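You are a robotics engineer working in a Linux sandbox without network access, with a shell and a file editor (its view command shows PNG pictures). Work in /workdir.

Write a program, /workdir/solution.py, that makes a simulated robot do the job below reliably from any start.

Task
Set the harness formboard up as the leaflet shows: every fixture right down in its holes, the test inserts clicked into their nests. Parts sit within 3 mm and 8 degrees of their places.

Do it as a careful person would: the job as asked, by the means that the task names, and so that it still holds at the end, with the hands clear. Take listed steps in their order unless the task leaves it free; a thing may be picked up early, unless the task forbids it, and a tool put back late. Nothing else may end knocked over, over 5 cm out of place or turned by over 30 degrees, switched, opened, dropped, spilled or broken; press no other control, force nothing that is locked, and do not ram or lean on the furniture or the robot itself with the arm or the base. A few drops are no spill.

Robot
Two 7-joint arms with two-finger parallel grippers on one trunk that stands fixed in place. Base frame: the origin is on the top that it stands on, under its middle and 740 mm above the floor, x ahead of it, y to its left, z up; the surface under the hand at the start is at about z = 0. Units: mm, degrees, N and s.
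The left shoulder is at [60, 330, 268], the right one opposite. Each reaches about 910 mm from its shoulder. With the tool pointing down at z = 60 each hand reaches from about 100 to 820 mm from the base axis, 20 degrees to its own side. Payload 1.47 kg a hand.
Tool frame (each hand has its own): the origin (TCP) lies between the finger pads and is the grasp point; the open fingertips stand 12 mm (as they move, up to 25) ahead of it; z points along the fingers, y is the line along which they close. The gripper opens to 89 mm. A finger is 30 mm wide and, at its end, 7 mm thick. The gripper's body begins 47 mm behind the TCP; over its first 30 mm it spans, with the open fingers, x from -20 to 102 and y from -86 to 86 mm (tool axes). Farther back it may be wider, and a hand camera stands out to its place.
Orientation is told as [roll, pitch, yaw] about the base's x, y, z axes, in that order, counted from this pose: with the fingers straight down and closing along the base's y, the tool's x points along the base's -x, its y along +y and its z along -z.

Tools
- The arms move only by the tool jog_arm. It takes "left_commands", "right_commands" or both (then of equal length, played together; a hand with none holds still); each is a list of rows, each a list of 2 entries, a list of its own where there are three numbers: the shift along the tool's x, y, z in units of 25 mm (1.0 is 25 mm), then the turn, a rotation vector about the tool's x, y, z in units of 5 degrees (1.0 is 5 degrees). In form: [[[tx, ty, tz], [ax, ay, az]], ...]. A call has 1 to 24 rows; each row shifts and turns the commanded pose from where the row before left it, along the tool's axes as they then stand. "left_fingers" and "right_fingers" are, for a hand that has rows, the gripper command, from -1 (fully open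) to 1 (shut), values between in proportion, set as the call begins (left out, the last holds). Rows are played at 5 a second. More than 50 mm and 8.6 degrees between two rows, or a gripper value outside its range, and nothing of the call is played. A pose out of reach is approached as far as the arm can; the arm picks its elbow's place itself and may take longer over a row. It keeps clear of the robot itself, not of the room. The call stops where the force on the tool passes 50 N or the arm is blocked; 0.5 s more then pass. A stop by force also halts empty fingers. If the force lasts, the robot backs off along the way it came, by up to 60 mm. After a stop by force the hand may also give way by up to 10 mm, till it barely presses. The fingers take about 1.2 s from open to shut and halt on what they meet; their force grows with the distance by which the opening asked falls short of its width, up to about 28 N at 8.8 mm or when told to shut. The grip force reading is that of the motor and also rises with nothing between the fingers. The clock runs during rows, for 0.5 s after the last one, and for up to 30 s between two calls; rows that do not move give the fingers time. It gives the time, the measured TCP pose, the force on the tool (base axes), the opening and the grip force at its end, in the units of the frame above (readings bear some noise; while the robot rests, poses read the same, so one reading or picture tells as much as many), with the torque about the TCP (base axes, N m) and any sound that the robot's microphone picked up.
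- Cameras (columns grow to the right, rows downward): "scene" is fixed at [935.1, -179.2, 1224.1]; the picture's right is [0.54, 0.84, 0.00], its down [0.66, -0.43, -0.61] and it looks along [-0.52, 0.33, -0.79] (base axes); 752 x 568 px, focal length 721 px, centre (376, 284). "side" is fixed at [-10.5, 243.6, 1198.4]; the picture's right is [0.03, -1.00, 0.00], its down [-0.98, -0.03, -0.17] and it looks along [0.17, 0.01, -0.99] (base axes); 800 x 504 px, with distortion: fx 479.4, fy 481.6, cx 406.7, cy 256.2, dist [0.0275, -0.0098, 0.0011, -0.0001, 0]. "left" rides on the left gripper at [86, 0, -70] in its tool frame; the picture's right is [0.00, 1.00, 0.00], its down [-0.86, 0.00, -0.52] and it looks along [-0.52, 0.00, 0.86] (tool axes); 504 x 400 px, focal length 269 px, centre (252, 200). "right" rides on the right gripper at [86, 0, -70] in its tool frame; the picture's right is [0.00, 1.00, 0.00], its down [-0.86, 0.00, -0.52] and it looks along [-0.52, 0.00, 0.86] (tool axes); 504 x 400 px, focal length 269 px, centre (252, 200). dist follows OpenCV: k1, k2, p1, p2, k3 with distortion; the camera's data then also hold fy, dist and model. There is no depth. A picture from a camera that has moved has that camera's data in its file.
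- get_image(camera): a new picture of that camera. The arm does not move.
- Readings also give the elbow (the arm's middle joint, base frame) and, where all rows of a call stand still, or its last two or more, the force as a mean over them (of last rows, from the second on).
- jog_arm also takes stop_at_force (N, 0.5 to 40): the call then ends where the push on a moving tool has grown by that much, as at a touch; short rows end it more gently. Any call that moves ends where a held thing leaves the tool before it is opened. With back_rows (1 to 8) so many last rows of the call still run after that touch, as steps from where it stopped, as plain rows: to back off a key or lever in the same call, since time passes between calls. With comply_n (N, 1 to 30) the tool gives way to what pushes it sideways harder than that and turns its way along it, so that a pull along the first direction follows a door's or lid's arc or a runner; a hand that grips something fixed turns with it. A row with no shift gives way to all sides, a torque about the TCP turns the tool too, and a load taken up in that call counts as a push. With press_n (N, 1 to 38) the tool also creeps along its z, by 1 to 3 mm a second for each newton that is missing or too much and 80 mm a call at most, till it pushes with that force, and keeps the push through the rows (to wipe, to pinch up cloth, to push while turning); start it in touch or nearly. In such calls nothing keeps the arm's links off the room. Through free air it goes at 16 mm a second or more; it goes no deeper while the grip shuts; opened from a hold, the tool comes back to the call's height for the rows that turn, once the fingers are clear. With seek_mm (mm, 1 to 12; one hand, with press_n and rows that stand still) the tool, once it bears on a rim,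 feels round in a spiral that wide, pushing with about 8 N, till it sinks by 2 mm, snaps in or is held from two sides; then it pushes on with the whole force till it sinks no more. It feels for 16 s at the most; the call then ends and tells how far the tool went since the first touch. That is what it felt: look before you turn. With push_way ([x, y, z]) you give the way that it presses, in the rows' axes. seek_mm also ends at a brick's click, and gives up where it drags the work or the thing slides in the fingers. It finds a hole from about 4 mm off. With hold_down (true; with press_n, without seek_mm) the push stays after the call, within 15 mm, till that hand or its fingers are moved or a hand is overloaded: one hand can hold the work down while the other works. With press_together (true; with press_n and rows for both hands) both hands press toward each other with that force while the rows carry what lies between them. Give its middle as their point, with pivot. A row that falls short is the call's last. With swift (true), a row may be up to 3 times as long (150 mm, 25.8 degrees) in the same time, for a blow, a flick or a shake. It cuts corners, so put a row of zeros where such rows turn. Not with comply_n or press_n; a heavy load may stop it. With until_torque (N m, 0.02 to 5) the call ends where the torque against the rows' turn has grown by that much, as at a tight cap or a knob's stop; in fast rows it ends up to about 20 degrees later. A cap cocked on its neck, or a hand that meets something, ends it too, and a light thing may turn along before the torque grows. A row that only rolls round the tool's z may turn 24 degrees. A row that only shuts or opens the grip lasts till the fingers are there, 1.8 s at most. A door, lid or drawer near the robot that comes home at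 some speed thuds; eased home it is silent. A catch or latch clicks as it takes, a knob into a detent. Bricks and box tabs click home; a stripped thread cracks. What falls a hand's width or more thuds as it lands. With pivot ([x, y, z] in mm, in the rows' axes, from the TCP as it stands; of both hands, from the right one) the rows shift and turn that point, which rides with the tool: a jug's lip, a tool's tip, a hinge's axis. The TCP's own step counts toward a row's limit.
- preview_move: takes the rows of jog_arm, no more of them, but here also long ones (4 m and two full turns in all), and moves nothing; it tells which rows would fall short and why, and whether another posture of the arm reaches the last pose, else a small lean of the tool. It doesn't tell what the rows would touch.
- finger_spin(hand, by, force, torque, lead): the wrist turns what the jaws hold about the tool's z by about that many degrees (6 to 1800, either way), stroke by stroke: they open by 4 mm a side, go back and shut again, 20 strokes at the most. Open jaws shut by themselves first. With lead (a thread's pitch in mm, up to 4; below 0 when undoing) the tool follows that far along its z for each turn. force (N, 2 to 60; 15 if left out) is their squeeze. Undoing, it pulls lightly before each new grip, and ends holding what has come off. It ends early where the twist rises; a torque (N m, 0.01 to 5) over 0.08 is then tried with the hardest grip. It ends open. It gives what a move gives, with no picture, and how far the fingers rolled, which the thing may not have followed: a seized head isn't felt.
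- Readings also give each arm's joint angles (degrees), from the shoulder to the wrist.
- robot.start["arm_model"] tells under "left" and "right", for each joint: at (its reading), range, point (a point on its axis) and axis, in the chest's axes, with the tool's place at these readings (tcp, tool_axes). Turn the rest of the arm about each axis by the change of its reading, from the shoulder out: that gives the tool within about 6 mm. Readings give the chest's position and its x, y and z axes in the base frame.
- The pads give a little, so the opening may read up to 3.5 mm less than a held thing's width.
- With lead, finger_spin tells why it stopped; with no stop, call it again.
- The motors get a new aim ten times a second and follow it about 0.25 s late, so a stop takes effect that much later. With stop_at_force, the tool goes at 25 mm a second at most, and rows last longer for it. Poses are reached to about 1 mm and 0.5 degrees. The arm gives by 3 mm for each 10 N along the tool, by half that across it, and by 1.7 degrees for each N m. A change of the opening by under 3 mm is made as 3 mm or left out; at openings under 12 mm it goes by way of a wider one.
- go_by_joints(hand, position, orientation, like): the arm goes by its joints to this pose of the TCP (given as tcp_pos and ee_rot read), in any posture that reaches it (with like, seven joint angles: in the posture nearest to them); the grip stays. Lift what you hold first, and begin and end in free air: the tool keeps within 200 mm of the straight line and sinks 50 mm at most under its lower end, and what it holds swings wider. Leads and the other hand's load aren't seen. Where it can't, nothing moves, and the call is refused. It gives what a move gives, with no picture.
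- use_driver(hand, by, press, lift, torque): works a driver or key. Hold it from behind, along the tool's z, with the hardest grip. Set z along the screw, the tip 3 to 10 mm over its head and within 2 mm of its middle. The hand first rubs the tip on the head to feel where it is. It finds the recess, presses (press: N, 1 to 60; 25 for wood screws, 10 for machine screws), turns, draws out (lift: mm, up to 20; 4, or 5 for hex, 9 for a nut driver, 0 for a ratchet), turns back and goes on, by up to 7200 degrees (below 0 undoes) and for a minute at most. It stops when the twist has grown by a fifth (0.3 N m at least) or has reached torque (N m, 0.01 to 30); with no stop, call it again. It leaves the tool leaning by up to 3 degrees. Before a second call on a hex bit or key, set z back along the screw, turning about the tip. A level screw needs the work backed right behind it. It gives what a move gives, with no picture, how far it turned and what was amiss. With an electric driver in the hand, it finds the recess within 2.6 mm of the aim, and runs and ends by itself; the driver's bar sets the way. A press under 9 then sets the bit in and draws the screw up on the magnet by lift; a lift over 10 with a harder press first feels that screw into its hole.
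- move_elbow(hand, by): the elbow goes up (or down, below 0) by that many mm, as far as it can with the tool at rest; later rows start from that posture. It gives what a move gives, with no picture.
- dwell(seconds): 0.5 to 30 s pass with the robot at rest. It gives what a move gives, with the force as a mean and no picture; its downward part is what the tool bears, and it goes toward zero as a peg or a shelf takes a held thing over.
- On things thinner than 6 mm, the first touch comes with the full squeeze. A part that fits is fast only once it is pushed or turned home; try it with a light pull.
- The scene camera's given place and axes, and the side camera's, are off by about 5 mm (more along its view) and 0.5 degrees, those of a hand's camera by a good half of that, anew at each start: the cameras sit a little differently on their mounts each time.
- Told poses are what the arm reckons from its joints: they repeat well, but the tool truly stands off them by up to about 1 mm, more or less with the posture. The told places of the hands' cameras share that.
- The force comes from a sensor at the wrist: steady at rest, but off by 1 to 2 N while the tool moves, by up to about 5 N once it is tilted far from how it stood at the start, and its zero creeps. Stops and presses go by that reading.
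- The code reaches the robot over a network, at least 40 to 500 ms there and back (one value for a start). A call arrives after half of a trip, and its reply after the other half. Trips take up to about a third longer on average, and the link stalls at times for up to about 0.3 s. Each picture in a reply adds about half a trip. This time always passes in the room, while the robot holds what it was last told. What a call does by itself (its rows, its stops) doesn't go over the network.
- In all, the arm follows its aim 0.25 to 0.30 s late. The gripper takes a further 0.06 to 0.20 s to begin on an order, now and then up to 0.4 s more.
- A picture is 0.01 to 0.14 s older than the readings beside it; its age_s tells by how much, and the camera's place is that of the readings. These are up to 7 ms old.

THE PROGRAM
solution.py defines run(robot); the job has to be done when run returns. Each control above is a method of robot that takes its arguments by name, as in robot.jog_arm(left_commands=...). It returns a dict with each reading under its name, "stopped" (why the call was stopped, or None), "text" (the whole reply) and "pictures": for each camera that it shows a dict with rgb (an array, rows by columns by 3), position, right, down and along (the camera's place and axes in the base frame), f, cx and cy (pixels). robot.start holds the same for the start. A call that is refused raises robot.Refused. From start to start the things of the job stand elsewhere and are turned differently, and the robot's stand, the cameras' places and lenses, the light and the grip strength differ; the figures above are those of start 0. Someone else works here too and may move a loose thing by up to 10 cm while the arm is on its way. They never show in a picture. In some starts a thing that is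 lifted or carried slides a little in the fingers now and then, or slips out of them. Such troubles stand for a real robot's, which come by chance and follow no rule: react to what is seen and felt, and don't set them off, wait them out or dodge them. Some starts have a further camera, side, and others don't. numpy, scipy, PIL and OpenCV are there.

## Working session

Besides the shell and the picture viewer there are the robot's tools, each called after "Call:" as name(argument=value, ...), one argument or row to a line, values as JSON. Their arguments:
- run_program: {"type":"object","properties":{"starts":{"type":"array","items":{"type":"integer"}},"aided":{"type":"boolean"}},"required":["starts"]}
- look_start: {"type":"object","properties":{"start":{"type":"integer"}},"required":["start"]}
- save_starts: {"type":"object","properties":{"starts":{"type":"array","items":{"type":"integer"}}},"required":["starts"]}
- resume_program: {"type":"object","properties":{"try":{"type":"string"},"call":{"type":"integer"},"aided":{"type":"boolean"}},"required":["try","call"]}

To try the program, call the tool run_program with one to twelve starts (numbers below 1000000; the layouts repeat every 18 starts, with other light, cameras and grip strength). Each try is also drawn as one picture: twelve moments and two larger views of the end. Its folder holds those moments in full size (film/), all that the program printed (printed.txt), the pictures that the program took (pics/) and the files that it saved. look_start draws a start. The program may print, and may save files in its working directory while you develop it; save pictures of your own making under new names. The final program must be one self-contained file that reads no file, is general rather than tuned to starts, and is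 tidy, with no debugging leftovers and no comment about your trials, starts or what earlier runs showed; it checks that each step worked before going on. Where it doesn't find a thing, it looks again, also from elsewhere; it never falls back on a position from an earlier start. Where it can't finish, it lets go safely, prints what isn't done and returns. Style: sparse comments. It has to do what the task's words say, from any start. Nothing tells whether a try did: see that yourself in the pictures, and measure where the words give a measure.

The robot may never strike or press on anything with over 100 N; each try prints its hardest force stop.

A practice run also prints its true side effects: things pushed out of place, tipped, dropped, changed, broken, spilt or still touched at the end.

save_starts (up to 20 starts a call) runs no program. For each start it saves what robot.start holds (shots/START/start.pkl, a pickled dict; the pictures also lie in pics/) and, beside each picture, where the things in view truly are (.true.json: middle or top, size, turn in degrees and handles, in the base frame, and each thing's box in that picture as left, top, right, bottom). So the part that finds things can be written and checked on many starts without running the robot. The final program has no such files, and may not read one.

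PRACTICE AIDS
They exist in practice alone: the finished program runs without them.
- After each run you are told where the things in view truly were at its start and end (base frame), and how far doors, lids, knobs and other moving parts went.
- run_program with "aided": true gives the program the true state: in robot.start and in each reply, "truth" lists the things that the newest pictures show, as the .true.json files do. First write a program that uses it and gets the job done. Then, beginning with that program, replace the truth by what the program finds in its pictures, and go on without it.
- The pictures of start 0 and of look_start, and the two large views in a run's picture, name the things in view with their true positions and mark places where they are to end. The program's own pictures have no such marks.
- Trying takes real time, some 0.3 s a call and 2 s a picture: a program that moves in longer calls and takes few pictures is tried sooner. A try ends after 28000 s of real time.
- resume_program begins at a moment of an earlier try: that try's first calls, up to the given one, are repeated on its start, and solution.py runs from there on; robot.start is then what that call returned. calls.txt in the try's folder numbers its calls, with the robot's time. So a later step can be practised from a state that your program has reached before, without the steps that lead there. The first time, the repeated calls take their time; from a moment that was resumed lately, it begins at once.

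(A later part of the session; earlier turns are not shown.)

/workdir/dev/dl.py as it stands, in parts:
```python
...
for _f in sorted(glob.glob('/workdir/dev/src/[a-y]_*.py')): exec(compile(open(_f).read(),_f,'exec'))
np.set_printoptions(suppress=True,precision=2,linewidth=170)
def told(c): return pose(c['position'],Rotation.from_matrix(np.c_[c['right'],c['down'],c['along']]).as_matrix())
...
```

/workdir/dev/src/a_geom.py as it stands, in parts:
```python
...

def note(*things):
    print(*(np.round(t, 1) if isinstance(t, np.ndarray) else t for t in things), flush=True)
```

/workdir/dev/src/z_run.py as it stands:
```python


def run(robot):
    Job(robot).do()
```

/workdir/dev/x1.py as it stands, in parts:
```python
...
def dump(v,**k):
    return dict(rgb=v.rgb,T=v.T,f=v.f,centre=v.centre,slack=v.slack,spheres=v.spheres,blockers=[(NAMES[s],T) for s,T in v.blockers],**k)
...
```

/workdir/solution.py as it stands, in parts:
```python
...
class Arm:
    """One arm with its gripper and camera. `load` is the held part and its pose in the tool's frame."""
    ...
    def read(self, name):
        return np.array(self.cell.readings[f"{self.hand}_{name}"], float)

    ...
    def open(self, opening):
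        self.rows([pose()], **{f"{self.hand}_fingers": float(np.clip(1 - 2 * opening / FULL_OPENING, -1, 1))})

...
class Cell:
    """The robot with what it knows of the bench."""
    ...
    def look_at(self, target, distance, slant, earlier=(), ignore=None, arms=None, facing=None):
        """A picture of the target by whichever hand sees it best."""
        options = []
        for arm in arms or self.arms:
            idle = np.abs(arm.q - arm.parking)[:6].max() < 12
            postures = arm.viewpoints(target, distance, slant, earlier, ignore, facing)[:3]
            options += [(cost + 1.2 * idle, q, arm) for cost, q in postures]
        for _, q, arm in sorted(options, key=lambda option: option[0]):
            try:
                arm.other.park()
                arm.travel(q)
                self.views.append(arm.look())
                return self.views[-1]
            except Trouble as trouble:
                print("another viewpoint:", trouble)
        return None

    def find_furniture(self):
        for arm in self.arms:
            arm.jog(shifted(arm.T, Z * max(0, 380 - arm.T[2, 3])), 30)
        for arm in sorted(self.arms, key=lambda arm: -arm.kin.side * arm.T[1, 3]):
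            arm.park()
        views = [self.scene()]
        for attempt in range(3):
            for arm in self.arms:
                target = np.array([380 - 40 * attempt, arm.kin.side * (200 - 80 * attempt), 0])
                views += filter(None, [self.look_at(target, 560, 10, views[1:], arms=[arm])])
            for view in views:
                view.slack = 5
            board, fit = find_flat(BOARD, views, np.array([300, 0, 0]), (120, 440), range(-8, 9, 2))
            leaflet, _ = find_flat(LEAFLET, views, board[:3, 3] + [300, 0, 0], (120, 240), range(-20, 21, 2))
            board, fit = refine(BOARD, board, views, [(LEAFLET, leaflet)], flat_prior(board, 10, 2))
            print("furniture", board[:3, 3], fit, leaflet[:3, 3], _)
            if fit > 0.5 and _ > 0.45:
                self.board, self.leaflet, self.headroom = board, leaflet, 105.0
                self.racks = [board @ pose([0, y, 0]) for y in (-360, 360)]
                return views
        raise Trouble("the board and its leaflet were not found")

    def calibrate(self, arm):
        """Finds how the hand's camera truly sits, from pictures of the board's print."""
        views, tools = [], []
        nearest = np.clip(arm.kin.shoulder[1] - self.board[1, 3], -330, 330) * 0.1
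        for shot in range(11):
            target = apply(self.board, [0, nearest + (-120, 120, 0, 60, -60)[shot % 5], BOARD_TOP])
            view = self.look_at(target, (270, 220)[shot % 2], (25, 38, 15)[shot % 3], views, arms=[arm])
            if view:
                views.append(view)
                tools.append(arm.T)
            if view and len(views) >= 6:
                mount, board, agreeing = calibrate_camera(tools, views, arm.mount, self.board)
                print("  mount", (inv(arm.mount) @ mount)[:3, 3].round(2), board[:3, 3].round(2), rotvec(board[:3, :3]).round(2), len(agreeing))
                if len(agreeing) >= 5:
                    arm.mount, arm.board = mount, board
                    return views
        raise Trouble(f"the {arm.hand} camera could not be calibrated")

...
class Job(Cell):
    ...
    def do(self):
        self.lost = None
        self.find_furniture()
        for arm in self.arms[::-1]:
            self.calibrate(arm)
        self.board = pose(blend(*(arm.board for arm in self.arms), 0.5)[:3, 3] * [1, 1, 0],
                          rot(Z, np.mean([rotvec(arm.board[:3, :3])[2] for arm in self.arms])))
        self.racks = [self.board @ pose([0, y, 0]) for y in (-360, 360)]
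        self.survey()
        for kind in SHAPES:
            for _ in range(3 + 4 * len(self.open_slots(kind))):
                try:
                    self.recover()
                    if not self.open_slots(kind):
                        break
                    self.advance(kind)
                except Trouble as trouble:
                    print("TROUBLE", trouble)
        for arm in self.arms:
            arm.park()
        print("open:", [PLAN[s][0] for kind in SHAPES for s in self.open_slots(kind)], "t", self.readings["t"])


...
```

```bash
cd /workdir && python - <<'E'
import re
s=open('dev/src/a_geom.py').read()
i=s.index('def note(')
s=s[:i].rstrip()+"\n"
open('dev/src/a_geom.py','w').write(s)
for f in ('h_cell','k_job'):
    s=open(f'dev/src/{f}.py').read()
    s=s.replace('print("furniture"','note("furniture"').replace('print("  mount"','note("  mount"').replace('print("another viewpoint:"','note("another viewpoint:"')
    s=s.replace('print("TROUBLE", trouble)','print("Trouble:", trouble)\n                    note("TROUBLE", trouble)')
    open(f'dev/src/{f}.py','w').write(s)
E
cat > dev/debug.py <<'E'


# ---- development only
import pickle, time, traceback
_state = {"cell": None, "calls": 0, "pics": 0, "t0": time.time()}


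def note(*things):
    cell = _state["cell"]
    t = cell.readings.get("t", 0) if cell else 0
    with open("log.txt", "a") as f, np.printoptions(suppress=True, linewidth=200):
        print(f"[c{_state['calls']} p{_state['pics']} t{t:.0f} w{time.time() - _state['t0']:.0f}]",
              *(np.round(t, 2) if isinstance(t, np.ndarray) else round(float(t), 2) if isinstance(t, (float, np.floating)) else t for t in things), file=f)


class _Spy:
    def __init__(self, robot):
        self._robot = robot

    def __getattr__(self, name):
        item = getattr(self._robot, name)
        if name in ("start", "Refused"):
            return item

        def wrapped(**arguments):
            _state["calls"] += 1
            _state["pics"] += name == "get_image"
            try:
                reply = item(**arguments)
            except self._robot.Refused as e:
                note("   REFUSED", name, str(e)[:200])
                raise
            if reply.get("stopped") or reply.get("heard"):
                note("   *", name, "stopped:", str(reply.get("stopped"))[:150], "heard:", reply.get("heard"))
            return reply
        return wrapped


_look = Arm.look


def _logged_look(self):
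    view = _look(self)
    names = {id(globals()[n]): n for n in ("FINGER", "MAST", "COLUMN", "LEAFLET")}
    cell = self.cell
    record = dict(n=_state["pics"], call=_state["calls"], hand=self.hand, T=view.T, f=view.f, centre=view.centre, slack=view.slack, spheres=view.spheres,
                  blockers=[(names[id(s)], T) for s, T in view.blockers], tool=self.T, opening=self.opening, q=self.q, board=cell.board, armboard=self.board,
                  leaflet=cell.leaflet, racks=cell.racks, load=self.load and (self.load[0].kind, self.load[1]),
                  parts=[(p.kind, p.T, p.slot, p.fit) for p in cell.parts])
    with open("views.pkl", "ab") as f:
        pickle.dump(record, f)
    return view


Arm.look = _logged_look
_init = Cell.__init__


def _logged_init(self, robot):
    _state["cell"] = None
    _init(self, _Spy(robot))
    _state["cell"] = self


Cell.__init__ = _logged_init
E
cat > dev/build.sh <<'E'
cd /workdir && cat dev/src/[a-y]_*.py dev/debug.py dev/src/z_run.py > solution.py && python -c "import solution" && rm -rf __pycache__
E
sed -i 's|^np.set_printoptions|def note(*t): print(*(np.round(x,2) if isinstance(x,np.ndarray) else x for x in t),flush=True)\nnp.set_printoptions|' dev/dl.py
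sh dev/build.sh
```

```text
(no output)
```

Call:
run_program(
  starts=[0,2],
)

```text
start 0: the program ran to its end; ended at 1489 s after 775 calls; force stops 0; side effects: none; picture: runs/015_start0/film.png
truly, at the start (base frame, mm): orange routing fork middle [17.0, 569.0, 32.0], turned 115.0 degrees; orange routing fork middle [513.0, 686.0, 32.0], turned 14.0 degrees; blue routing fork middle [345.0, 742.0, 32.0], turned 178.0 degrees; blue routing fork middle [522.0, 528.0, 32.0], turned 164.0 degrees; blue routing fork middle [112.0, 655.0, 32.0], turned -179.0 degrees; blue routing fork middle [231.0, 788.0, 32.0], turned -168.0 degrees; corner post middle [367.0, 510.0, 29.0], turned 129.0 degrees; corner sleeve middle [431.0, -59.0, 13.0], turned 53.0 degrees; corner post middle [132.0, 768.0, 29.0], turned 127.0 degrees; corner sleeve middle [252.0, -152.0, 29.0], turned -58.0 degrees; red connector nest middle [300.0, -75.0, 20.0], turned -90.0 degrees; green connector nest middle [132.0, -127.0, 15.0], turned 86.0 degrees; yellow connector nest middle [245.0, -75.0, 20.0], turned -90.0 degrees; test insert middle [345.0, -227.0, 11.0], turned 78.0 degrees; test insert middle [143.0, -229.0, 11.0], turned -178.0 degrees; test insert middle [213.0, -249.0, 11.0], turned -123.0 degrees
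truly, at the end (base frame, mm): orange routing fork middle [275.0, 375.0, 48.0], turned 90.0 degrees; orange routing fork middle [275.0, 310.0, 48.0], turned 90.0 degrees; blue routing fork middle [200.0, 110.0, 48.0], turned -90.0 degrees; blue routing fork middle [239.0, 215.0, 48.0], turned 51.0 degrees; blue routing fork middle [310.0, 215.0, 48.0], turned -52.0 degrees; blue routing fork middle [350.0, 110.0, 48.0], turned 90.0 degrees; corner post middle [221.0, 158.0, 45.0], turned 180.0 degrees; corner sleeve middle [220.0, 158.0, 51.0], turned -144.0 degrees; corner post middle [329.0, 158.0, 45.0], turned 13.0 degrees; corner sleeve middle [328.0, 159.0, 51.0], turned 37.0 degrees; red connector nest middle [275.0, 450.0, 32.0], turned 90.0 degrees; green connector nest middle [350.0, 47.0, 32.0], turned -90.0 degrees; yellow connector nest middle [200.0, 47.0, 32.0], turned -90.0 degrees; test insert middle [350.0, 42.0, 52.0], turned 90.0 degrees; test insert middle [200.0, 42.0, 52.0], turned -91.0 degrees; test insert middle [275.0, 455.0, 52.0], turned 90.0 degrees
Trouble: the insert was not gripped
open: [] t 1488.4

start 2: the program ran to its end; ended at 2170 s after 1014 calls; force stops 0; side effects: none; picture: runs/015_start2/film.png
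truly, at the start (base frame, mm): orange routing fork middle [190.0, 359.0, 32.0], turned 83.0 degrees; orange routing fork middle [406.0, 566.0, 32.0], turned -65.0 degrees; blue routing fork middle [569.0, 438.0, 32.0], turned 26.0 degrees; blue routing fork middle [459.0, 424.0, 32.0], turned -45.0 degrees; blue routing fork middle [397.0, 620.0, 32.0], turned 82.0 degrees; blue routing fork middle [151.0, 459.0, 32.0], turned 174.0 degrees; corner post middle [268.0, 356.0, 21.0], turned -67.0 degrees; corner sleeve middle [350.0, -402.0, 13.0], turned -95.0 degrees; corner post middle [418.0, 368.0, 29.0], turned -76.0 degrees; corner sleeve middle [472.0, -183.0, 13.0], turned 87.0 degrees; red connector nest middle [350.0, -225.0, 20.0], turned -90.0 degrees; green connector nest middle [187.0, -284.0, 15.0], turned -107.0 degrees; yellow connector nest middle [295.0, -225.0, 20.0], turned -90.0 degrees; test insert middle [408.0, -390.0, 11.0], turned -84.0 degrees; test insert middle [258.0, -392.0, 11.0], turned 9.0 degrees; test insert middle [333.0, -300.0, 27.0], turned -83.0 degrees
truly, at the end (base frame, mm): orange routing fork middle [259.0, 355.0, 19.0], turned 89.0 degrees; orange routing fork middle [325.0, 160.0, 48.0], turned 90.0 degrees; blue routing fork middle [400.0, -40.0, 48.0], turned -90.0 degrees; blue routing fork middle [289.0, 65.0, 48.0], turned 52.0 degrees; blue routing fork middle [250.0, -40.0, 48.0], turned 89.0 degrees; blue routing fork middle [360.0, 65.0, 48.0], turned 129.0 degrees; corner post middle [310.0, 367.0, 9.0], turned 57.0 degrees; corner sleeve middle [271.0, 9.0, 51.0], turned 130.0 degrees; corner post middle [271.0, 8.0, 45.0], turned 180.0 degrees; corner sleeve middle [472.0, -183.0, 13.0], turned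 87.0 degrees; red connector nest middle [325.0, 300.0, 32.0], turned 90.0 degrees; green connector nest middle [400.0, -103.0, 32.0], turned -90.0 degrees; yellow connector nest middle [250.0, -103.0, 32.0], turned -89.0 degrees; test insert middle [250.0, -108.0, 52.0], turned 91.0 degrees; test insert middle [325.0, 305.0, 52.0], turned 90.0 degrees; test insert middle [400.0, -108.0, 52.0], turned 90.0 degrees
nothing moved
Trouble: no way was found to move the orange fork
the orange fork can't be made out in the hand
the orange fork can't be made out in the hand
the orange fork can't be made out in the hand
go_by_joints was refused: it found no way there; nothing moved
Trouble: no way was found to move the orange fork
the orange fork can't be made out in the hand
the orange fork can't be made out in the hand
the orange fork can't be made out in the hand
go_by_joints was refused: it found no way there; nothing moved
Trouble: no way was found to move the orange fork
the orange fork can't be made out in the hand
the orange fork can't be made out in the hand
the orange fork can't be made out in the hand
go_by_joints was refused: it found no way there; nothing moved
Trouble: no way was found to move the orange fork
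the orange fork can't be made out in the hand
the orange fork can't be made out in the hand
the orange fork can't be made out in the hand
go_by_joints was refused: it found no way there; nothing moved
Trouble: no way was found to move the orange fork
the orange fork can't be made out in the hand
the orange fork can't be made out in the hand
the orange fork can't be made out in the hand
go_by_joints was refused: it found no way there; nothing moved
Trouble: no way was found to move the orange fork
the orange fork can't be made out in the hand
the orange fork can't be made out in the hand
the orange fork can't be made out in the hand
go_by_joints was refused: it found no way there; nothing moved
Trouble: no way was found to move the orange fork
the orange fork can't be made out in the hand
the orange fork can't be made out in the hand
the orange fork can't be made out in the hand
go_by_joints was refused: it found no way there; nothing moved
the orange fork can't be made out in the hand
the orange fork can't be made out in the hand
the orange fork can't be made out in the hand
no clear way for the arm
the orange fork can't be made out in the hand
no clear way for the arm
the orange fork can't be made out in the hand
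the orange fork can't be made out in the hand
the orange fork can't be made out in the hand
go_by_joints was refused: it found no way there; nothing moved
the orange fork can't be made out in the hand
the orange fork can't be made out in the hand
the orange fork can't be made out in the hand
no clear way for the arm
the orange fork can't be made out in the hand
the orange fork can't be made out in the hand
open: ['post', 'orange fork'] t 2170.1
```

```bash
cd /workdir && cat runs/015_start0/log.txt | cut -c1-190
```

```text
[c23 p3 t47 w34] furniture [272.64 248.95  -0.01] 0.69 [574.46 197.21  -0.  ] 0.66
[c44 p9 t88 w65]   mount [-0.1  -1.2   1.72] [274.78 250.38  -0.15] [-0.04 -0.    0.05] 6
[c70 p15 t140 w103]   mount [-5.86 -6.04 -0.41] [275.34 250.23   0.19] [-0.01 -0.02  0.1 ] 6
[c114 p26 t228 w170] inspect orange fork [ 17.17 569.26  32.41] -> [ 16.55 568.95  31.73] 0.84 2
[c120 p28 t240 w179] inspect orange fork [513.34 686.72  32.1 ] -> [513.52 687.06  31.72] 0.84 2
[c128 p30 t256 w192] inspect yellow nest [245.29 -75.46  20.49] -> [245.21 -75.34  19.97] 0.9 2
[c128 p30 t256 w195] inspect red nest [300.13 -75.25  19.67] -> [300.35 -75.03  19.68] 0.87 2
[c131 p31 t266 w204] inspect green nest [ 132.35 -127.94   14.47] -> [ 132.48 -127.61   14.35] 0.91 2
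[c131 p31 t266 w216] inspect blue fork [111.87 655.44  31.82] -> [111.85 655.23  31.68] 0.8 2
[c139 p33 t295 w233] inspect blue fork [344.64 742.3   31.44] -> [344.65 742.34  31.62] 0.84 2
[c142 p34 t300 w238] inspect blue fork [230.23 788.03  32.59] -> [230.51 788.22  31.75] 0.83 2
[c148 p36 t312 w246] inspect blue fork [522.64 528.39  31.53] -> [522.56 528.7   31.79] 0.81 2
[c157 p38 t341 w273] inspect insert [ 213.15 -249.55   11.75] -> [ 213.11 -249.4    11.45] 0.91 2
[c157 p38 t341 w273] mouth [None, np.float64(0.29), np.float64(0.09), None]
[c166 p40 t358 w285] inspect insert [596.32  62.12  39.55] -> [610.05  61.42  29.04] 0.36 2
[c184 p43 t394 w309] mouth [None, None, None, None]
[c184 p43 t394 w310] inspect insert [ 143.64 -229.41   11.58] -> [ 143.36 -229.08   11.66] 0.89 3
[c184 p43 t394 w310] mouth [None, np.float64(0.34), None, np.float64(0.06)]
[c184 p43 t394 w311] inspect insert [ 345.39 -227.31   12.32] -> [ 345.5  -227.43   11.38] 0.74 2
[c184 p43 t394 w311] mouth [None, np.float64(0.38), np.float64(0.09), None]
[c191 p44 t416 w331] inspect post [132.55 768.48  29.34] -> [132.43 768.96  29.8 ] 0.66 2
[c194 p45 t420 w335] inspect post [367.15 510.6   29.42] -> [367.19 510.73  29.9 ] 0.68 2
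[c194 p45 t420 w341] inspect sleeve [ 251.95 -153.21   31.51] -> [ 251.99 -153.24   31.47] 0.76 3
[c201 p47 t439 w353] inspect sleeve [431.49 -59.27  13.23] -> [431.24 -59.65  14.02] 0.72 2
[c201 p47 t439 w355] plan red nest [300.3  -75.17  19.92] slot 0 cost 1.0
[c205 p48 t449 w361] pick red nest left 48 tilt 15 seen [ 0.33 -0.3  -0.26] 0.4 0.92 0.92
[c212 p48 t461 w369]   grasp True [0.03 0.19 0.26] 48.1
[c219 p49 t476 w383]   board [ 0.2  -0.18 -0.13] 0.89
[c219 p49 t476 w383]   load [-0.76  0.03  0.57] [-0.21  0.2  -0.17] 0.89
[c224 p49 t484 w390]   lower [-0.84  0.04 15.18] True height 0.6 rise 0.5 [-0.7 -0.4 -0.3]
[c226 p50 t485 w392]   board [ 0.04 -0.2  -0.13] 0.87
[c226 p50 t485 w392]   load [-0.05  0.    0.05] [0.01 0.09 0.01] 0.87
[c226 p50 t485 w392]   in [-0.74  0.64  0.55] 0.2
[c232 p51 t493 w398]   board [ 0.05 -0.22  0.03] 0.93
[c232 p51 t493 w398]   seating red nest [-0.16  0.25 -0.96] 0.2 0.9
[c232 p51 t493 w399] plan green nest [ 132.48 -127.61   14.35] slot 1 cost 1.0
[c237 p52 t502 w405] pick green nest left 48 tilt 20 seen [ 0.35 -0.06 -0.09] 0.3 0.92 0.84
[c241 p52 t512 w411]   grasp True [-0.29 -0.44  0.34] 48.1
[c247 p53 t524 w422]   board [-0.35 -0.18  0.06] 0.85
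[c247 p53 t524 w423]   load [-0.36 -0.06  0.23] [-0.06 -0.4   0.11] 0.87
[c249 p53 t528 w427]   lower [-0.25 -0.09 14.39] True height 0.9 rise 0.5 [ 0.   0.7 -0.7]
[c251 p54 t530 w429]   board [-0.26 -0.41 -0.24] 0.85
[c251 p54 t530 w429]   load [-0.07  0.02  0.06] [ 0.01 -0.03  0.02] 0.85
[c251 p54 t530 w429]   in [-0.54 -0.5   0.91] 0.4
[c257 p55 t538 w435]   board [-0.51 -0.22 -0.27] 0.85
[c257 p55 t538 w435]   seating green nest [ 1.56 -0.12  2.05] 2.8 0.9
[c261 p56 t545 w440]   seating green nest [ 0.04 -0.59 -0.19] 1.2 0.88
[c261 p56 t545 w441] plan yellow nest [245.33 -75.35  20.  ] slot 2 cost 0.8
[c265 p57 t552 w445] pick yellow nest left 40 tilt 0 seen [0.21 0.19 0.02] 0.2 0.95 0.61
[c272 p57 t563 w453]   grasp True [-0.59 -0.15  0.21] 40.0
[c278 p58 t573 w464]   board [ 0.14 -0.14 -0.13] 0.86
[c278 p58 t573 w464]   load [-0.29 -0.02  0.53] [-0.01  0.51  0.05] 0.78
[c280 p58 t578 w468]   lower [-0.11  0.05 14.92] True height 1.1 rise 0.5 [ 0.1  0.1 -0.6]
[c282 p59 t579 w470]   board [-0.32 -0.37 -0.26] 0.81
[c282 p59 t579 w470]   load [-0.04  0.01  0.08] [-0.05 -0.6  -0.14] 0.8
[c282 p59 t579 w470]   in [-0.29 -0.25  0.95] 0.9
[c288 p60 t587 w476]   board [-0.16 -0.27 -0.05] 0.87
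[c288 p60 t587 w476]   seating yellow nest [ 0.11 -0.77 -0.25] 1.1 0.85
[c288 p60 t587 w478] plan insert [ 143.4  -229.23   11.24] slot 5 cost 3.1
[c292 p61 t596 w483] pick insert left 28 tilt 45 seen [0.13 0.12 0.16] 0.2 0.93 0.98
[c299 p61 t608 w491]   grasp True [0.49 0.26 0.17] 28.1
[c306 p62 t620 w501]   board [-0.14  1.19 -0.06] 0.54
[c306 p62 t620 w501]   load [-0.14 -0.26  0.66] [ 0.13 -1.58 -0.33] 0.78
[c308 p62 t625 w505]   lower [-0.25 -0.04 14.37] True height 2.3 rise 2.0 [-0.7 -0.5 -1.7]
[c310 p63 t626 w507]   board [0. 0. 0.] 0.32
[c310 p63 t626 w507]   load [-0.03 -0.07  0.21] [-0.28  0.25  0.3 ] 0.66
[c310 p63 t626 w507]   in [-0.14 -0.07  2.32] 0.3
[c316 p64 t635 w513]   board [-0.4   0.63 -0.38] 0.76
[c316 p64 t635 w513]   seating insert [-0.39  0.07  0.59] 2.7 0.78
[c319 p65 t640 w517]   seating insert [-0.38 -0.3   0.76] 2.5 0.75
[c323 p66 t647 w523]   board [-0.09  0.03  0.09] 0.82
[c326 p66 t650 w527]    * jog_arm stopped: stopped in row 7 (left hand): the force on the tool changed by as much as was asked; the commanded pose now lies on the row's line, as far along as
[c327 p66 t653 w530]    * jog_arm stopped: None heard: snap
[c327 p66 t655 w530]   press 20 1.5 [ 0.68 -1.67  0.04] [-4.6  7.3 21.8] snap
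[c330 p66 t660 w535] plan insert [ 345.55 -227.37   11.13] slot 4 cost 3.4
[c334 p67 t667 w539] pick insert left 28 tilt 45 seen [-0.11  0.08  0.17] 0.2 0.91 0.96
[c340 p67 t678 w546]   grasp False [ 0.82 -0.81  3.23] 40.0
[c341 p67 t679 w547] TROUBLE the insert was not gripped
[c355 p71 t703 w570] inspect insert [ 345.64 -227.66   14.95] -> [ 345.61 -227.49   11.67] 0.88 2
[c355 p71 t703 w570] mouth [np.float64(0.49), None, None, np.float64(0.04)]
[c355 p71 t703 w571] plan insert [ 345.58 -227.44   11.19] slot 4 cost 3.2
[c366 p72 t732 w590] pick insert right 28 tilt 45 seen [-0.31  0.85  0.24] 0.4 0.84 0.98
[c373 p72 t745 w598]   grasp True [-0.33  0.56 -0.12] 28.1
[c379 p73 t757 w609]   board [-0.08  0.14 -0.06] 0.85
[c379 p73 t757 w609]   load [-1.01  0.22  0.6 ] [-0.53 -0.76  0.6 ] 0.63
[c382 p73 t760 w613]    * jog_arm stopped: stopped in row 5 (right hand): the force on the tool changed by as much as was asked; the commanded pose now lies on the row's line, as far along a
[c382 p73 t761 w613]   lower [-0.02  0.07 13.39] False height 10.8 rise 2.0 [ 0.1  1.3 -1.1]
[c383 p73 t761 w618]    * jog_arm stopped: stopped in row 2 (right hand): it sank and bears again, or is held from two sides; the commanded pose is now the measured one heard: None
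[c383 p73 t766 w618]   seek [-0.22  0.17  1.09] stopped in row 2 (right hand): it sank and bears again, or is held from two sides; the commanded pose is now the measured one
[c385 p74 t767 w620]   board [ 0.02 -0.27 -0.15] 0.77
[c385 p74 t767 w621]   load [ 0.01 -0.08  0.49] [ 0.45  0.05 -0.45] 0.64
[c385 p74 t767 w621]   in [-0.24 -0.75  1.24] 1.2
[c391 p75 t775 w626]   board [ 0.14  0.01 -0.24] 0.96
[c391 p75 t775 w627]   seating insert [-0.15  0.26  1.43] 0.8 0.85
[c394 p76 t781 w631]   seating insert [-0.04  0.08  1.37] 1.1 0.79
[c398 p77 t786 w635]   board [-0.21 -0.44 -0.13] 0.87
[c401 p77 t790 w639]    * jog_arm stopped: stopped in row 7 (right hand): the force on the tool changed by as much as was asked; the commanded pose now lies on the row's line, as far along a
[c402 p77 t795 w642]   press 20 1.4 [1.42 0.49 0.87] [-4.4 -7.8 19.1] 
[c403 p77 t795 w645]    * jog_arm stopped: None heard: snap
[c403 p77 t798 w645]   press 30 1.4 [ 0.82 -0.21 -0.03] [ -9.4 -12.   29.7] snap
[c406 p77 t802 w649] plan insert [ 213.17 -249.38   11.19] slot 3 cost 3.8
[c418 p78 t828 w667] pick insert left 28 tilt 45 seen [-0.09  0.1   0.22] 0.2 0.87 0.98
[c423 p78 t839 w673]   grasp True [ 0.12 -0.01  0.09] 28.1
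[c430 p79 t853 w686]   board [ 0.17 -1.78 -0.21] 0.73
[c430 p79 t853 w686]   load [-3.32 -0.15  3.31] [ 0.05 -3.56 -0.13] 0.49
[c436 p80 t862 w694]   board [ 0.12 -1.16 -0.19] 0.66
[c436 p80 t862 w694]   load [ 0.52  0.08 -0.73] [ 0.26  0.63 -0.18] 0.69
[c438 p80 t864 w696]    * jog_arm stopped: stopped in row 4 (left hand): the force on the tool changed by as much as was asked; the commanded pose now lies on the row's line, as far along as
[c438 p80 t865 w696]   lower [-0.03  0.36 13.76] False height 11.1 rise 2.0 [ 0.2 -0.1  1.5]
[c439 p80 t865 w706]    * jog_arm stopped: stopped in row 2 (left hand): it sank and bears again, or is held from two sides; the commanded pose is now the measured one heard: None
[c439 p80 t874 w706]   seek [-1.33 -1.24  0.56] stopped in row 2 (left hand): it sank and bears again, or is held from two sides; the commanded pose is now the measured one
[c441 p81 t875 w708]   board [ 0.93 -2.15 -0.73] 0.51
[c441 p81 t875 w708]   load [ 0.11 -0.07 -0.05] [-1.39  0.46  1.2 ] 0.72
[c441 p81 t875 w708]   in [-1.07 -1.54  0.88] 2.5
[c447 p82 t883 w714]   board [ 0.14 -0.86 -0.2 ] 0.83
[c447 p82 t883 w714]   seating insert [-0.25  0.32  0.39] 2.2 0.8
[c450 p83 t888 w717]   seating insert [-0.2   0.48  0.54] 1.8 0.69
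[c454 p84 t894 w722]   board [ 0.36 -0.27 -0.02] 0.76
[c457 p84 t898 w726]    * jog_arm stopped: stopped in row 7 (left hand): the force on the tool changed by as much as was asked; the commanded pose now lies on the row's line, as far along as
[c458 p84 t900 w728]    * jog_arm stopped: None heard: snap
[c458 p84 t902 w728]   press 20 1.6 [1.28 0.43 0.28] [-7.3 -3.6 20. ] snap
[c461 p84 t908 w737] plan post [132.47 769.09  29.16] slot 6 cost 0.6
[c465 p85 t918 w744] pick post left 10 tilt 0 seen [-0.04 -0.01  0.08] 0.2 0.76 0.74
[c472 p85 t930 w751]   grasp True [ 0.11  0.06 -0.65] 9.9
[c479 p86 t944 w764]   board [-0.11 -0.14  0.18] 0.83
[c479 p86 t944 w765]   load [ 0.05 -0.31 -0.08] [-0.65  1.07  0.  ] 0.74
[c482 p86 t947 w770]    * jog_arm stopped: stopped in row 10 (left hand): the force on the tool changed by as much as was asked; the commanded pose now lies on the row's line, as far along a
[c482 p86 t950 w770]   lower [-0.26 -0.29 14.63] False height 3.1 rise 0.5 [ 1.2 -1.3 -2. ]
[c484 p87 t951 w772]   board [-0.15 -0.39  0.19] 0.84
[c484 p87 t951 w772]   load [ 0.09 -0.04  0.24] [ 0.18 -0.98  0.04] 0.7
[c484 p87 t951 w772]   in [ 0.2  -0.61  3.29] 0.9
[c490 p88 t959 w778]   board [-0.12  0.02 -0.06] 0.88
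[c490 p88 t959 w778]   seating post [-0.21 -0.26 -0.66] 0.8 0.75
[c490 p88 t959 w782] plan post [367.22 510.43  29.1 ] slot 7 cost 0.9
[c494 p89 t969 w788] pick post left 10 tilt 15 seen [ 0.26 -0.74  0.1 ] 0.3 0.68 0.55
[c501 p89 t981 w795]   grasp True [-0.31 -0.54  0.15] 9.7
[c507 p90 t992 w806]   board [-0.04 -0.02  0.31] 0.85
[c507 p90 t992 w806]   load [-0.23 -0.35  0.05] [-0.61 -0.94  0.21] 0.76
[c512 p90 t1000 w813]   lower [-0.07  0.7  13.87] True height 1.2 rise 0.5 [-0.4 -0.6 -0.9]
[c514 p91 t1001 w815]   board [0.07 0.06 0.06] 0.86
[c514 p91 t1001 w815]   load [-0.07 -0.05  0.04] [ 0.18 -0.31 -0.03] 0.7
[c514 p91 t1001 w815]   in [0.2  0.09 1.25] 0.4
[c520 p92 t1009 w821]   board [ 0.02 -0.03  0.11] 0.9
[c520 p92 t1009 w821]   seating post [-0.02  0.02 -0.63] 0.8 0.67
[c520 p92 t1009 w841] plan sleeve [ 252.05 -153.13   29.81] slot 8 cost 1.1
[c524 p93 t1035 w855] pick sleeve left 26.8 tilt 0 seen [ 0.39 -0.31  0.39] 0.6 0.79 0.72
[c528 p93 t1043 w860]   grasp True [-0.23 -0.03  1.08] 26.5
[c534 p94 t1053 w869]   board [-0.24  0.07 -0.19] 0.86
[c534 p94 t1053 w869]   load [ 0.67 -0.1  -0.26] [-0.27 -0.14  0.03] 0.64
[c537 p94 t1056 w877]    * jog_arm stopped: stopped in row 24 (left hand): the force on the tool changed by as much as was asked; the commanded pose now lies on the row's line, as far along 
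[c537 p94 t1062 w877]   lower [ 0.24 -0.22 38.44] False height 1.3 rise 0.5 [-0.7  0.4  0.1]
[c539 p95 t1063 w880]   board [ 0.01 -0.38  0.27] 0.85
[c539 p95 t1063 w880]   load [ 0.49 -0.07 -0.37] [-0.55 -0.92 -0.05] 0.65
[c539 p95 t1063 w880]   in [ 1.38 -0.88  1.71] 1.2
[c545 p96 t1071 w885]   board [0.02 0.1  0.13] 0.87
[c545 p96 t1071 w885]   seating sleeve [ 1.14 -0.5   2.71] 0.4 0.74
[c548 p97 t1077 w889]   seating sleeve [ 0.3  -0.22  1.41] 0.4 0.68
[c548 p97 t1077 w902] plan sleeve [431.31 -59.52  13.26] slot 9 cost 1.1
[c559 p98 t1112 w922] pick sleeve right 26.8 tilt 0 seen [-0.89 -0.07  0.27] 0.5 0.74 0.88
[c566 p98 t1124 w929]   grasp True [0.52 0.33 1.1 ] 26.9
[c572 p99 t1135 w940]   board [0.08 0.35 0.08] 0.85
[c572 p99 t1135 w940]   load [ 0.97  0.13 -1.06] [ 0.3  -1.29  0.05] 0.68
[c577 p99 t1140 w949]    * jog_arm stopped: stopped in row 24 (right hand): the force on the tool changed by as much as was asked; the commanded pose now lies on the row's line, as far along
[c577 p99 t1146 w949]   lower [-0.01 -0.45 38.34] False height 1.5 rise 0.5 [-0.1  0.1 -0.5]
[c579 p100 t1147 w951]   board [-0.01  0.03 -0.05] 0.8
[c579 p100 t1147 w952]   load [ 0.44 -0.01 -0.37] [-0.2  -0.82 -0.  ] 0.68
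[c579 p100 t1147 w952]   in [0.38 0.68 1.91] 1.0
[c585 p101 t1155 w957]   board [0.08 0.24 0.06] 0.85
[c585 p101 t1155 w957]   seating sleeve [0.45 0.66 2.82] 0.4 0.79
[c588 p102 t1161 w962]   seating sleeve [-0.04 -0.08  1.21] 0.9 0.7
[c588 p102 t1161 w964] plan orange fork [513.5  687.1   31.57] slot 11 cost 1.3
[c597 p103 t1184 w977] pick orange fork left 16 tilt 15 seen [ 0.15 -0.27  0.08] 0.2 0.86 0.49
[c601 p103 t1193 w982]   grasp True [ 0.46 -0.08  0.67] 16.1
[c607 p104 t1204 w993]   board [-0.26  0.64 -0.26] 0.87
[c607 p104 t1204 w993]   load [-0.25 -0.3   0.41] [-1.47  0.42  0.06] 0.77
[c612 p104 t1209 w998]    * jog_arm stopped: stopped in row 6 (left hand): the force on the tool changed by as much as was asked; the commanded pose now lies on the row's line, as far along 
[c612 p104 t1211 w998]   lower [-0.2   0.65 14.73] False height 10.3 rise 0.5 [-1.1 -1.4 -0.9]
[c613 p104 t1211 w1004]    * jog_arm stopped: stopped in row 2 (left hand): it sank and bears again, or is held from two sides; the commanded pose is now the measured one heard: None
[c613 p104 t1217 w1004]   seek [ 0.   -1.75 -0.17] stopped in row 2 (left hand): it sank and bears again, or is held from two sides; the commanded pose is now the measured one
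[c615 p105 t1218 w1006]   board [-0.74  0.55 -0.5 ] 0.91
[c615 p105 t1218 w1006]   load [ 0.02  0.05 -0.03] [0.15 0.09 0.09] 0.82
[c615 p105 t1218 w1006]   in [ 0.11 -1.6  -0.16] 1.1
[c621 p106 t1226 w1012]   board [-0.23  0.47 -0.35] 0.89
[c621 p106 t1226 w1012]   seating orange fork [ 0.18 -0.99 -0.33] 0.4 0.82
[c621 p106 t1226 w1013] plan orange fork [ 16.53 568.93  31.57] slot 10 cost 1.6
[c625 p107 t1233 w1018] pick orange fork left 16 tilt 15 seen [0.13 0.34 0.16] 0.1 0.84 0.45
[c629 p107 t1242 w1024]   grasp True [ 0.47 -0.12  0.3 ] 16.1
[c635 p108 t1253 w1036]   board [-0.91  0.48 -0.69] 0.9
[c635 p108 t1253 w1036]   load [-0.34  0.09  0.56] [ 0.75  0.33 -0.14] 0.81
[c637 p108 t1255 w1039]    * jog_arm stopped: stopped in row 5 (left hand): the force on the tool changed by as much as was asked; the commanded pose now lies on the row's line, as far along
[c637 p108 t1256 w1039]   lower [-0.03  0.02 13.71] False height 10.5 rise 0.5 [ 0.7 -0.7 -0.6]
[c638 p108 t1256 w1045]    * jog_arm stopped: stopped in row 2 (left hand): it sank and bears again, or is held from two sides; the commanded pose is now the measured one heard: None
[c638 p108 t1262 w1045]   seek [ 0.27 -1.08  0.51] stopped in row 2 (left hand): it sank and bears again, or is held from two sides; the commanded pose is now the measured one
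[c640 p109 t1263 w1047]   board [-0.03 -0.31  0.19] 0.9
[c640 p109 t1263 w1047]   load [ 0.08 -0.01  0.03] [ 0.1   0.25 -0.02] 0.82
[c640 p109 t1263 w1047]   in [ 0.69 -0.99  0.45] 0.9
[c646 p110 t1272 w1054]   board [-0.53  0.36 -0.93] 0.9
[c646 p110 t1272 w1054]   seating orange fork [ 0.31 -0.85  0.21] 0.4 0.79
[c646 p110 t1272 w1057] plan blue fork [230.54 788.22  31.56] slot 14 cost 1.0
[c650 p111 t1283 w1065] pick blue fork left 16 tilt 0 seen [-0.31 -0.56  0.04] 0.2 0.85 0.97
[c656 p111 t1293 w1072]   grasp True [0.24 0.34 0.85] 16.1
[c663 p112 t1306 w1084]   board [-0.21 -0.38 -0.1 ] 0.89
[c663 p112 t1306 w1085]   load [-0.57 -0.06  0.09] [0.09 0.17 0.16] 0.71
[c668 p112 t1314 w1091]   lower [-0.24  0.38 14.88] True height 0.8 rise 0.5 [-0.1 -0.5 -0.6]
[c670 p113 t1316 w1093]   board [-0.44  0.    0.38] 0.93
[c670 p113 t1316 w1093]   load [-0.03 -0.05  0.09] [ 0.15  0.02 -0.06] 0.74
[c670 p113 t1316 w1093]   in [ 0.16 -0.06  0.89] 0.3
[c676 p114 t1324 w1099]   board [-0.64 -0.19  0.42] 0.91
[c676 p114 t1324 w1099]   seating blue fork [ 0.07 -0.07 -0.56] 0.0 0.81
[c676 p114 t1324 w1100] plan blue fork [111.88 655.23  31.56] slot 12 cost 1.1
[c681 p115 t1334 w1106] pick blue fork left 16 tilt 0 seen [-0.1   0.38  0.07] 0.7 0.78 0.96
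[c688 p115 t1346 w1113]   grasp True [-0.36 -0.23  0.62] 16.1
[c695 p116 t1359 w1125]   board [0.04 0.06 0.36] 0.85
[c695 p116 t1359 w1125]   load [-0.19 -0.34  0.2 ] [-1.34  0.33 -0.15] 0.78
[c700 p116 t1366 w1131]   lower [-0.73 -0.16 15.27] True height -0.3 rise 0.5 [ 0.3 -0.4 -0.4]
[c702 p117 t1368 w1133]   board [-0.06 -0.13  0.33] 0.81
[c702 p117 t1368 w1133]   load [-0.06  0.02  0.08] [ 0.07  0.08 -0.03] 0.81
[c702 p117 t1368 w1133]   in [-0.11 -0.37 -0.31] 0.1
[c708 p118 t1376 w1138]   board [ 0.13  0.54 -0.1 ] 0.89
[c708 p118 t1376 w1138]   seating blue fork [ 0.21 -0.36 -1.13] 0.4 0.84
[c708 p118 t1376 w1139] plan blue fork [344.64 742.33  31.53] slot 15 cost 1.2
[c713 p119 t1385 w1144] pick blue fork left 16 tilt 0 seen [0.08 0.28 0.07] 0.7 0.78 0.94
[c720 p119 t1397 w1151]   grasp True [0.2  0.58 0.66] 16.1
[c727 p120 t1410 w1163]   board [-0.36 -0.33  0.21] 0.78
[c727 p120 t1410 w1163]   load [-0.43 -0.21  0.23] [-0.97  0.05 -0.23] 0.82
[c732 p120 t1418 w1169]   lower [-0.27 -0.37 14.68] True height 1.3 rise 0.5 [ 0.  -0.5 -0.4]
[c734 p121 t1420 w1171]   board [-0.13  0.12  0.18] 0.72
[c734 p121 t1420 w1171]   load [-0.09 -0.    0.13] [0.08 0.15 0.02] 0.82
[c734 p121 t1420 w1171]   in [ 0.04 -0.27  1.15] 0.2
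[c740 p122 t1428 w1177]   board [-0.28  0.17  0.44] 0.83
[c740 p122 t1428 w1177]   seating blue fork [ 0.06 -0.41 -1.06] 0.2 0.86
[c740 p122 t1428 w1178] plan blue fork [522.54 528.66  31.58] slot 13 cost 1.5
[c745 p123 t1437 w1184] pick blue fork left 16 tilt 15 seen [-0.11  0.01  0.11] 0.1 0.84 0.87
[c752 p123 t1449 w1191]   grasp True [-0.71 -0.17 -0.59] 16.1
[c759 p124 t1462 w1203]   board [-0.33  0.49 -0.04] 0.83
[c759 p124 t1462 w1204]   load [-0.39 -0.32  0.5 ] [-1.78  0.29  0.05] 0.77
[c763 p124 t1466 w1208]    * jog_arm stopped: stopped in row 8 (left hand): the force on the tool changed by as much as was asked; the commanded pose now lies on the row's line, as far along
[c763 p124 t1469 w1208]   lower [-0.24 -0.27 14.08] False height 5.8 rise 0.5 [-0.9 -1.2 -0.7]
[c765 p125 t1470 w1211]   board [-0.17  0.34  0.07] 0.74
[c765 p125 t1470 w1211]   load [-0.01  0.07  0.15] [-0.04  0.42 -0.25] 0.8
[c765 p125 t1470 w1211]   in [ 0.48 -0.24  5.74] 0.6
[c771 p126 t1478 w1216]   board [-0.18  0.65  0.12] 0.9
[c771 p126 t1478 w1216]   seating blue fork [-0.37 -0.21 -0.7 ] 0.3 0.88
```

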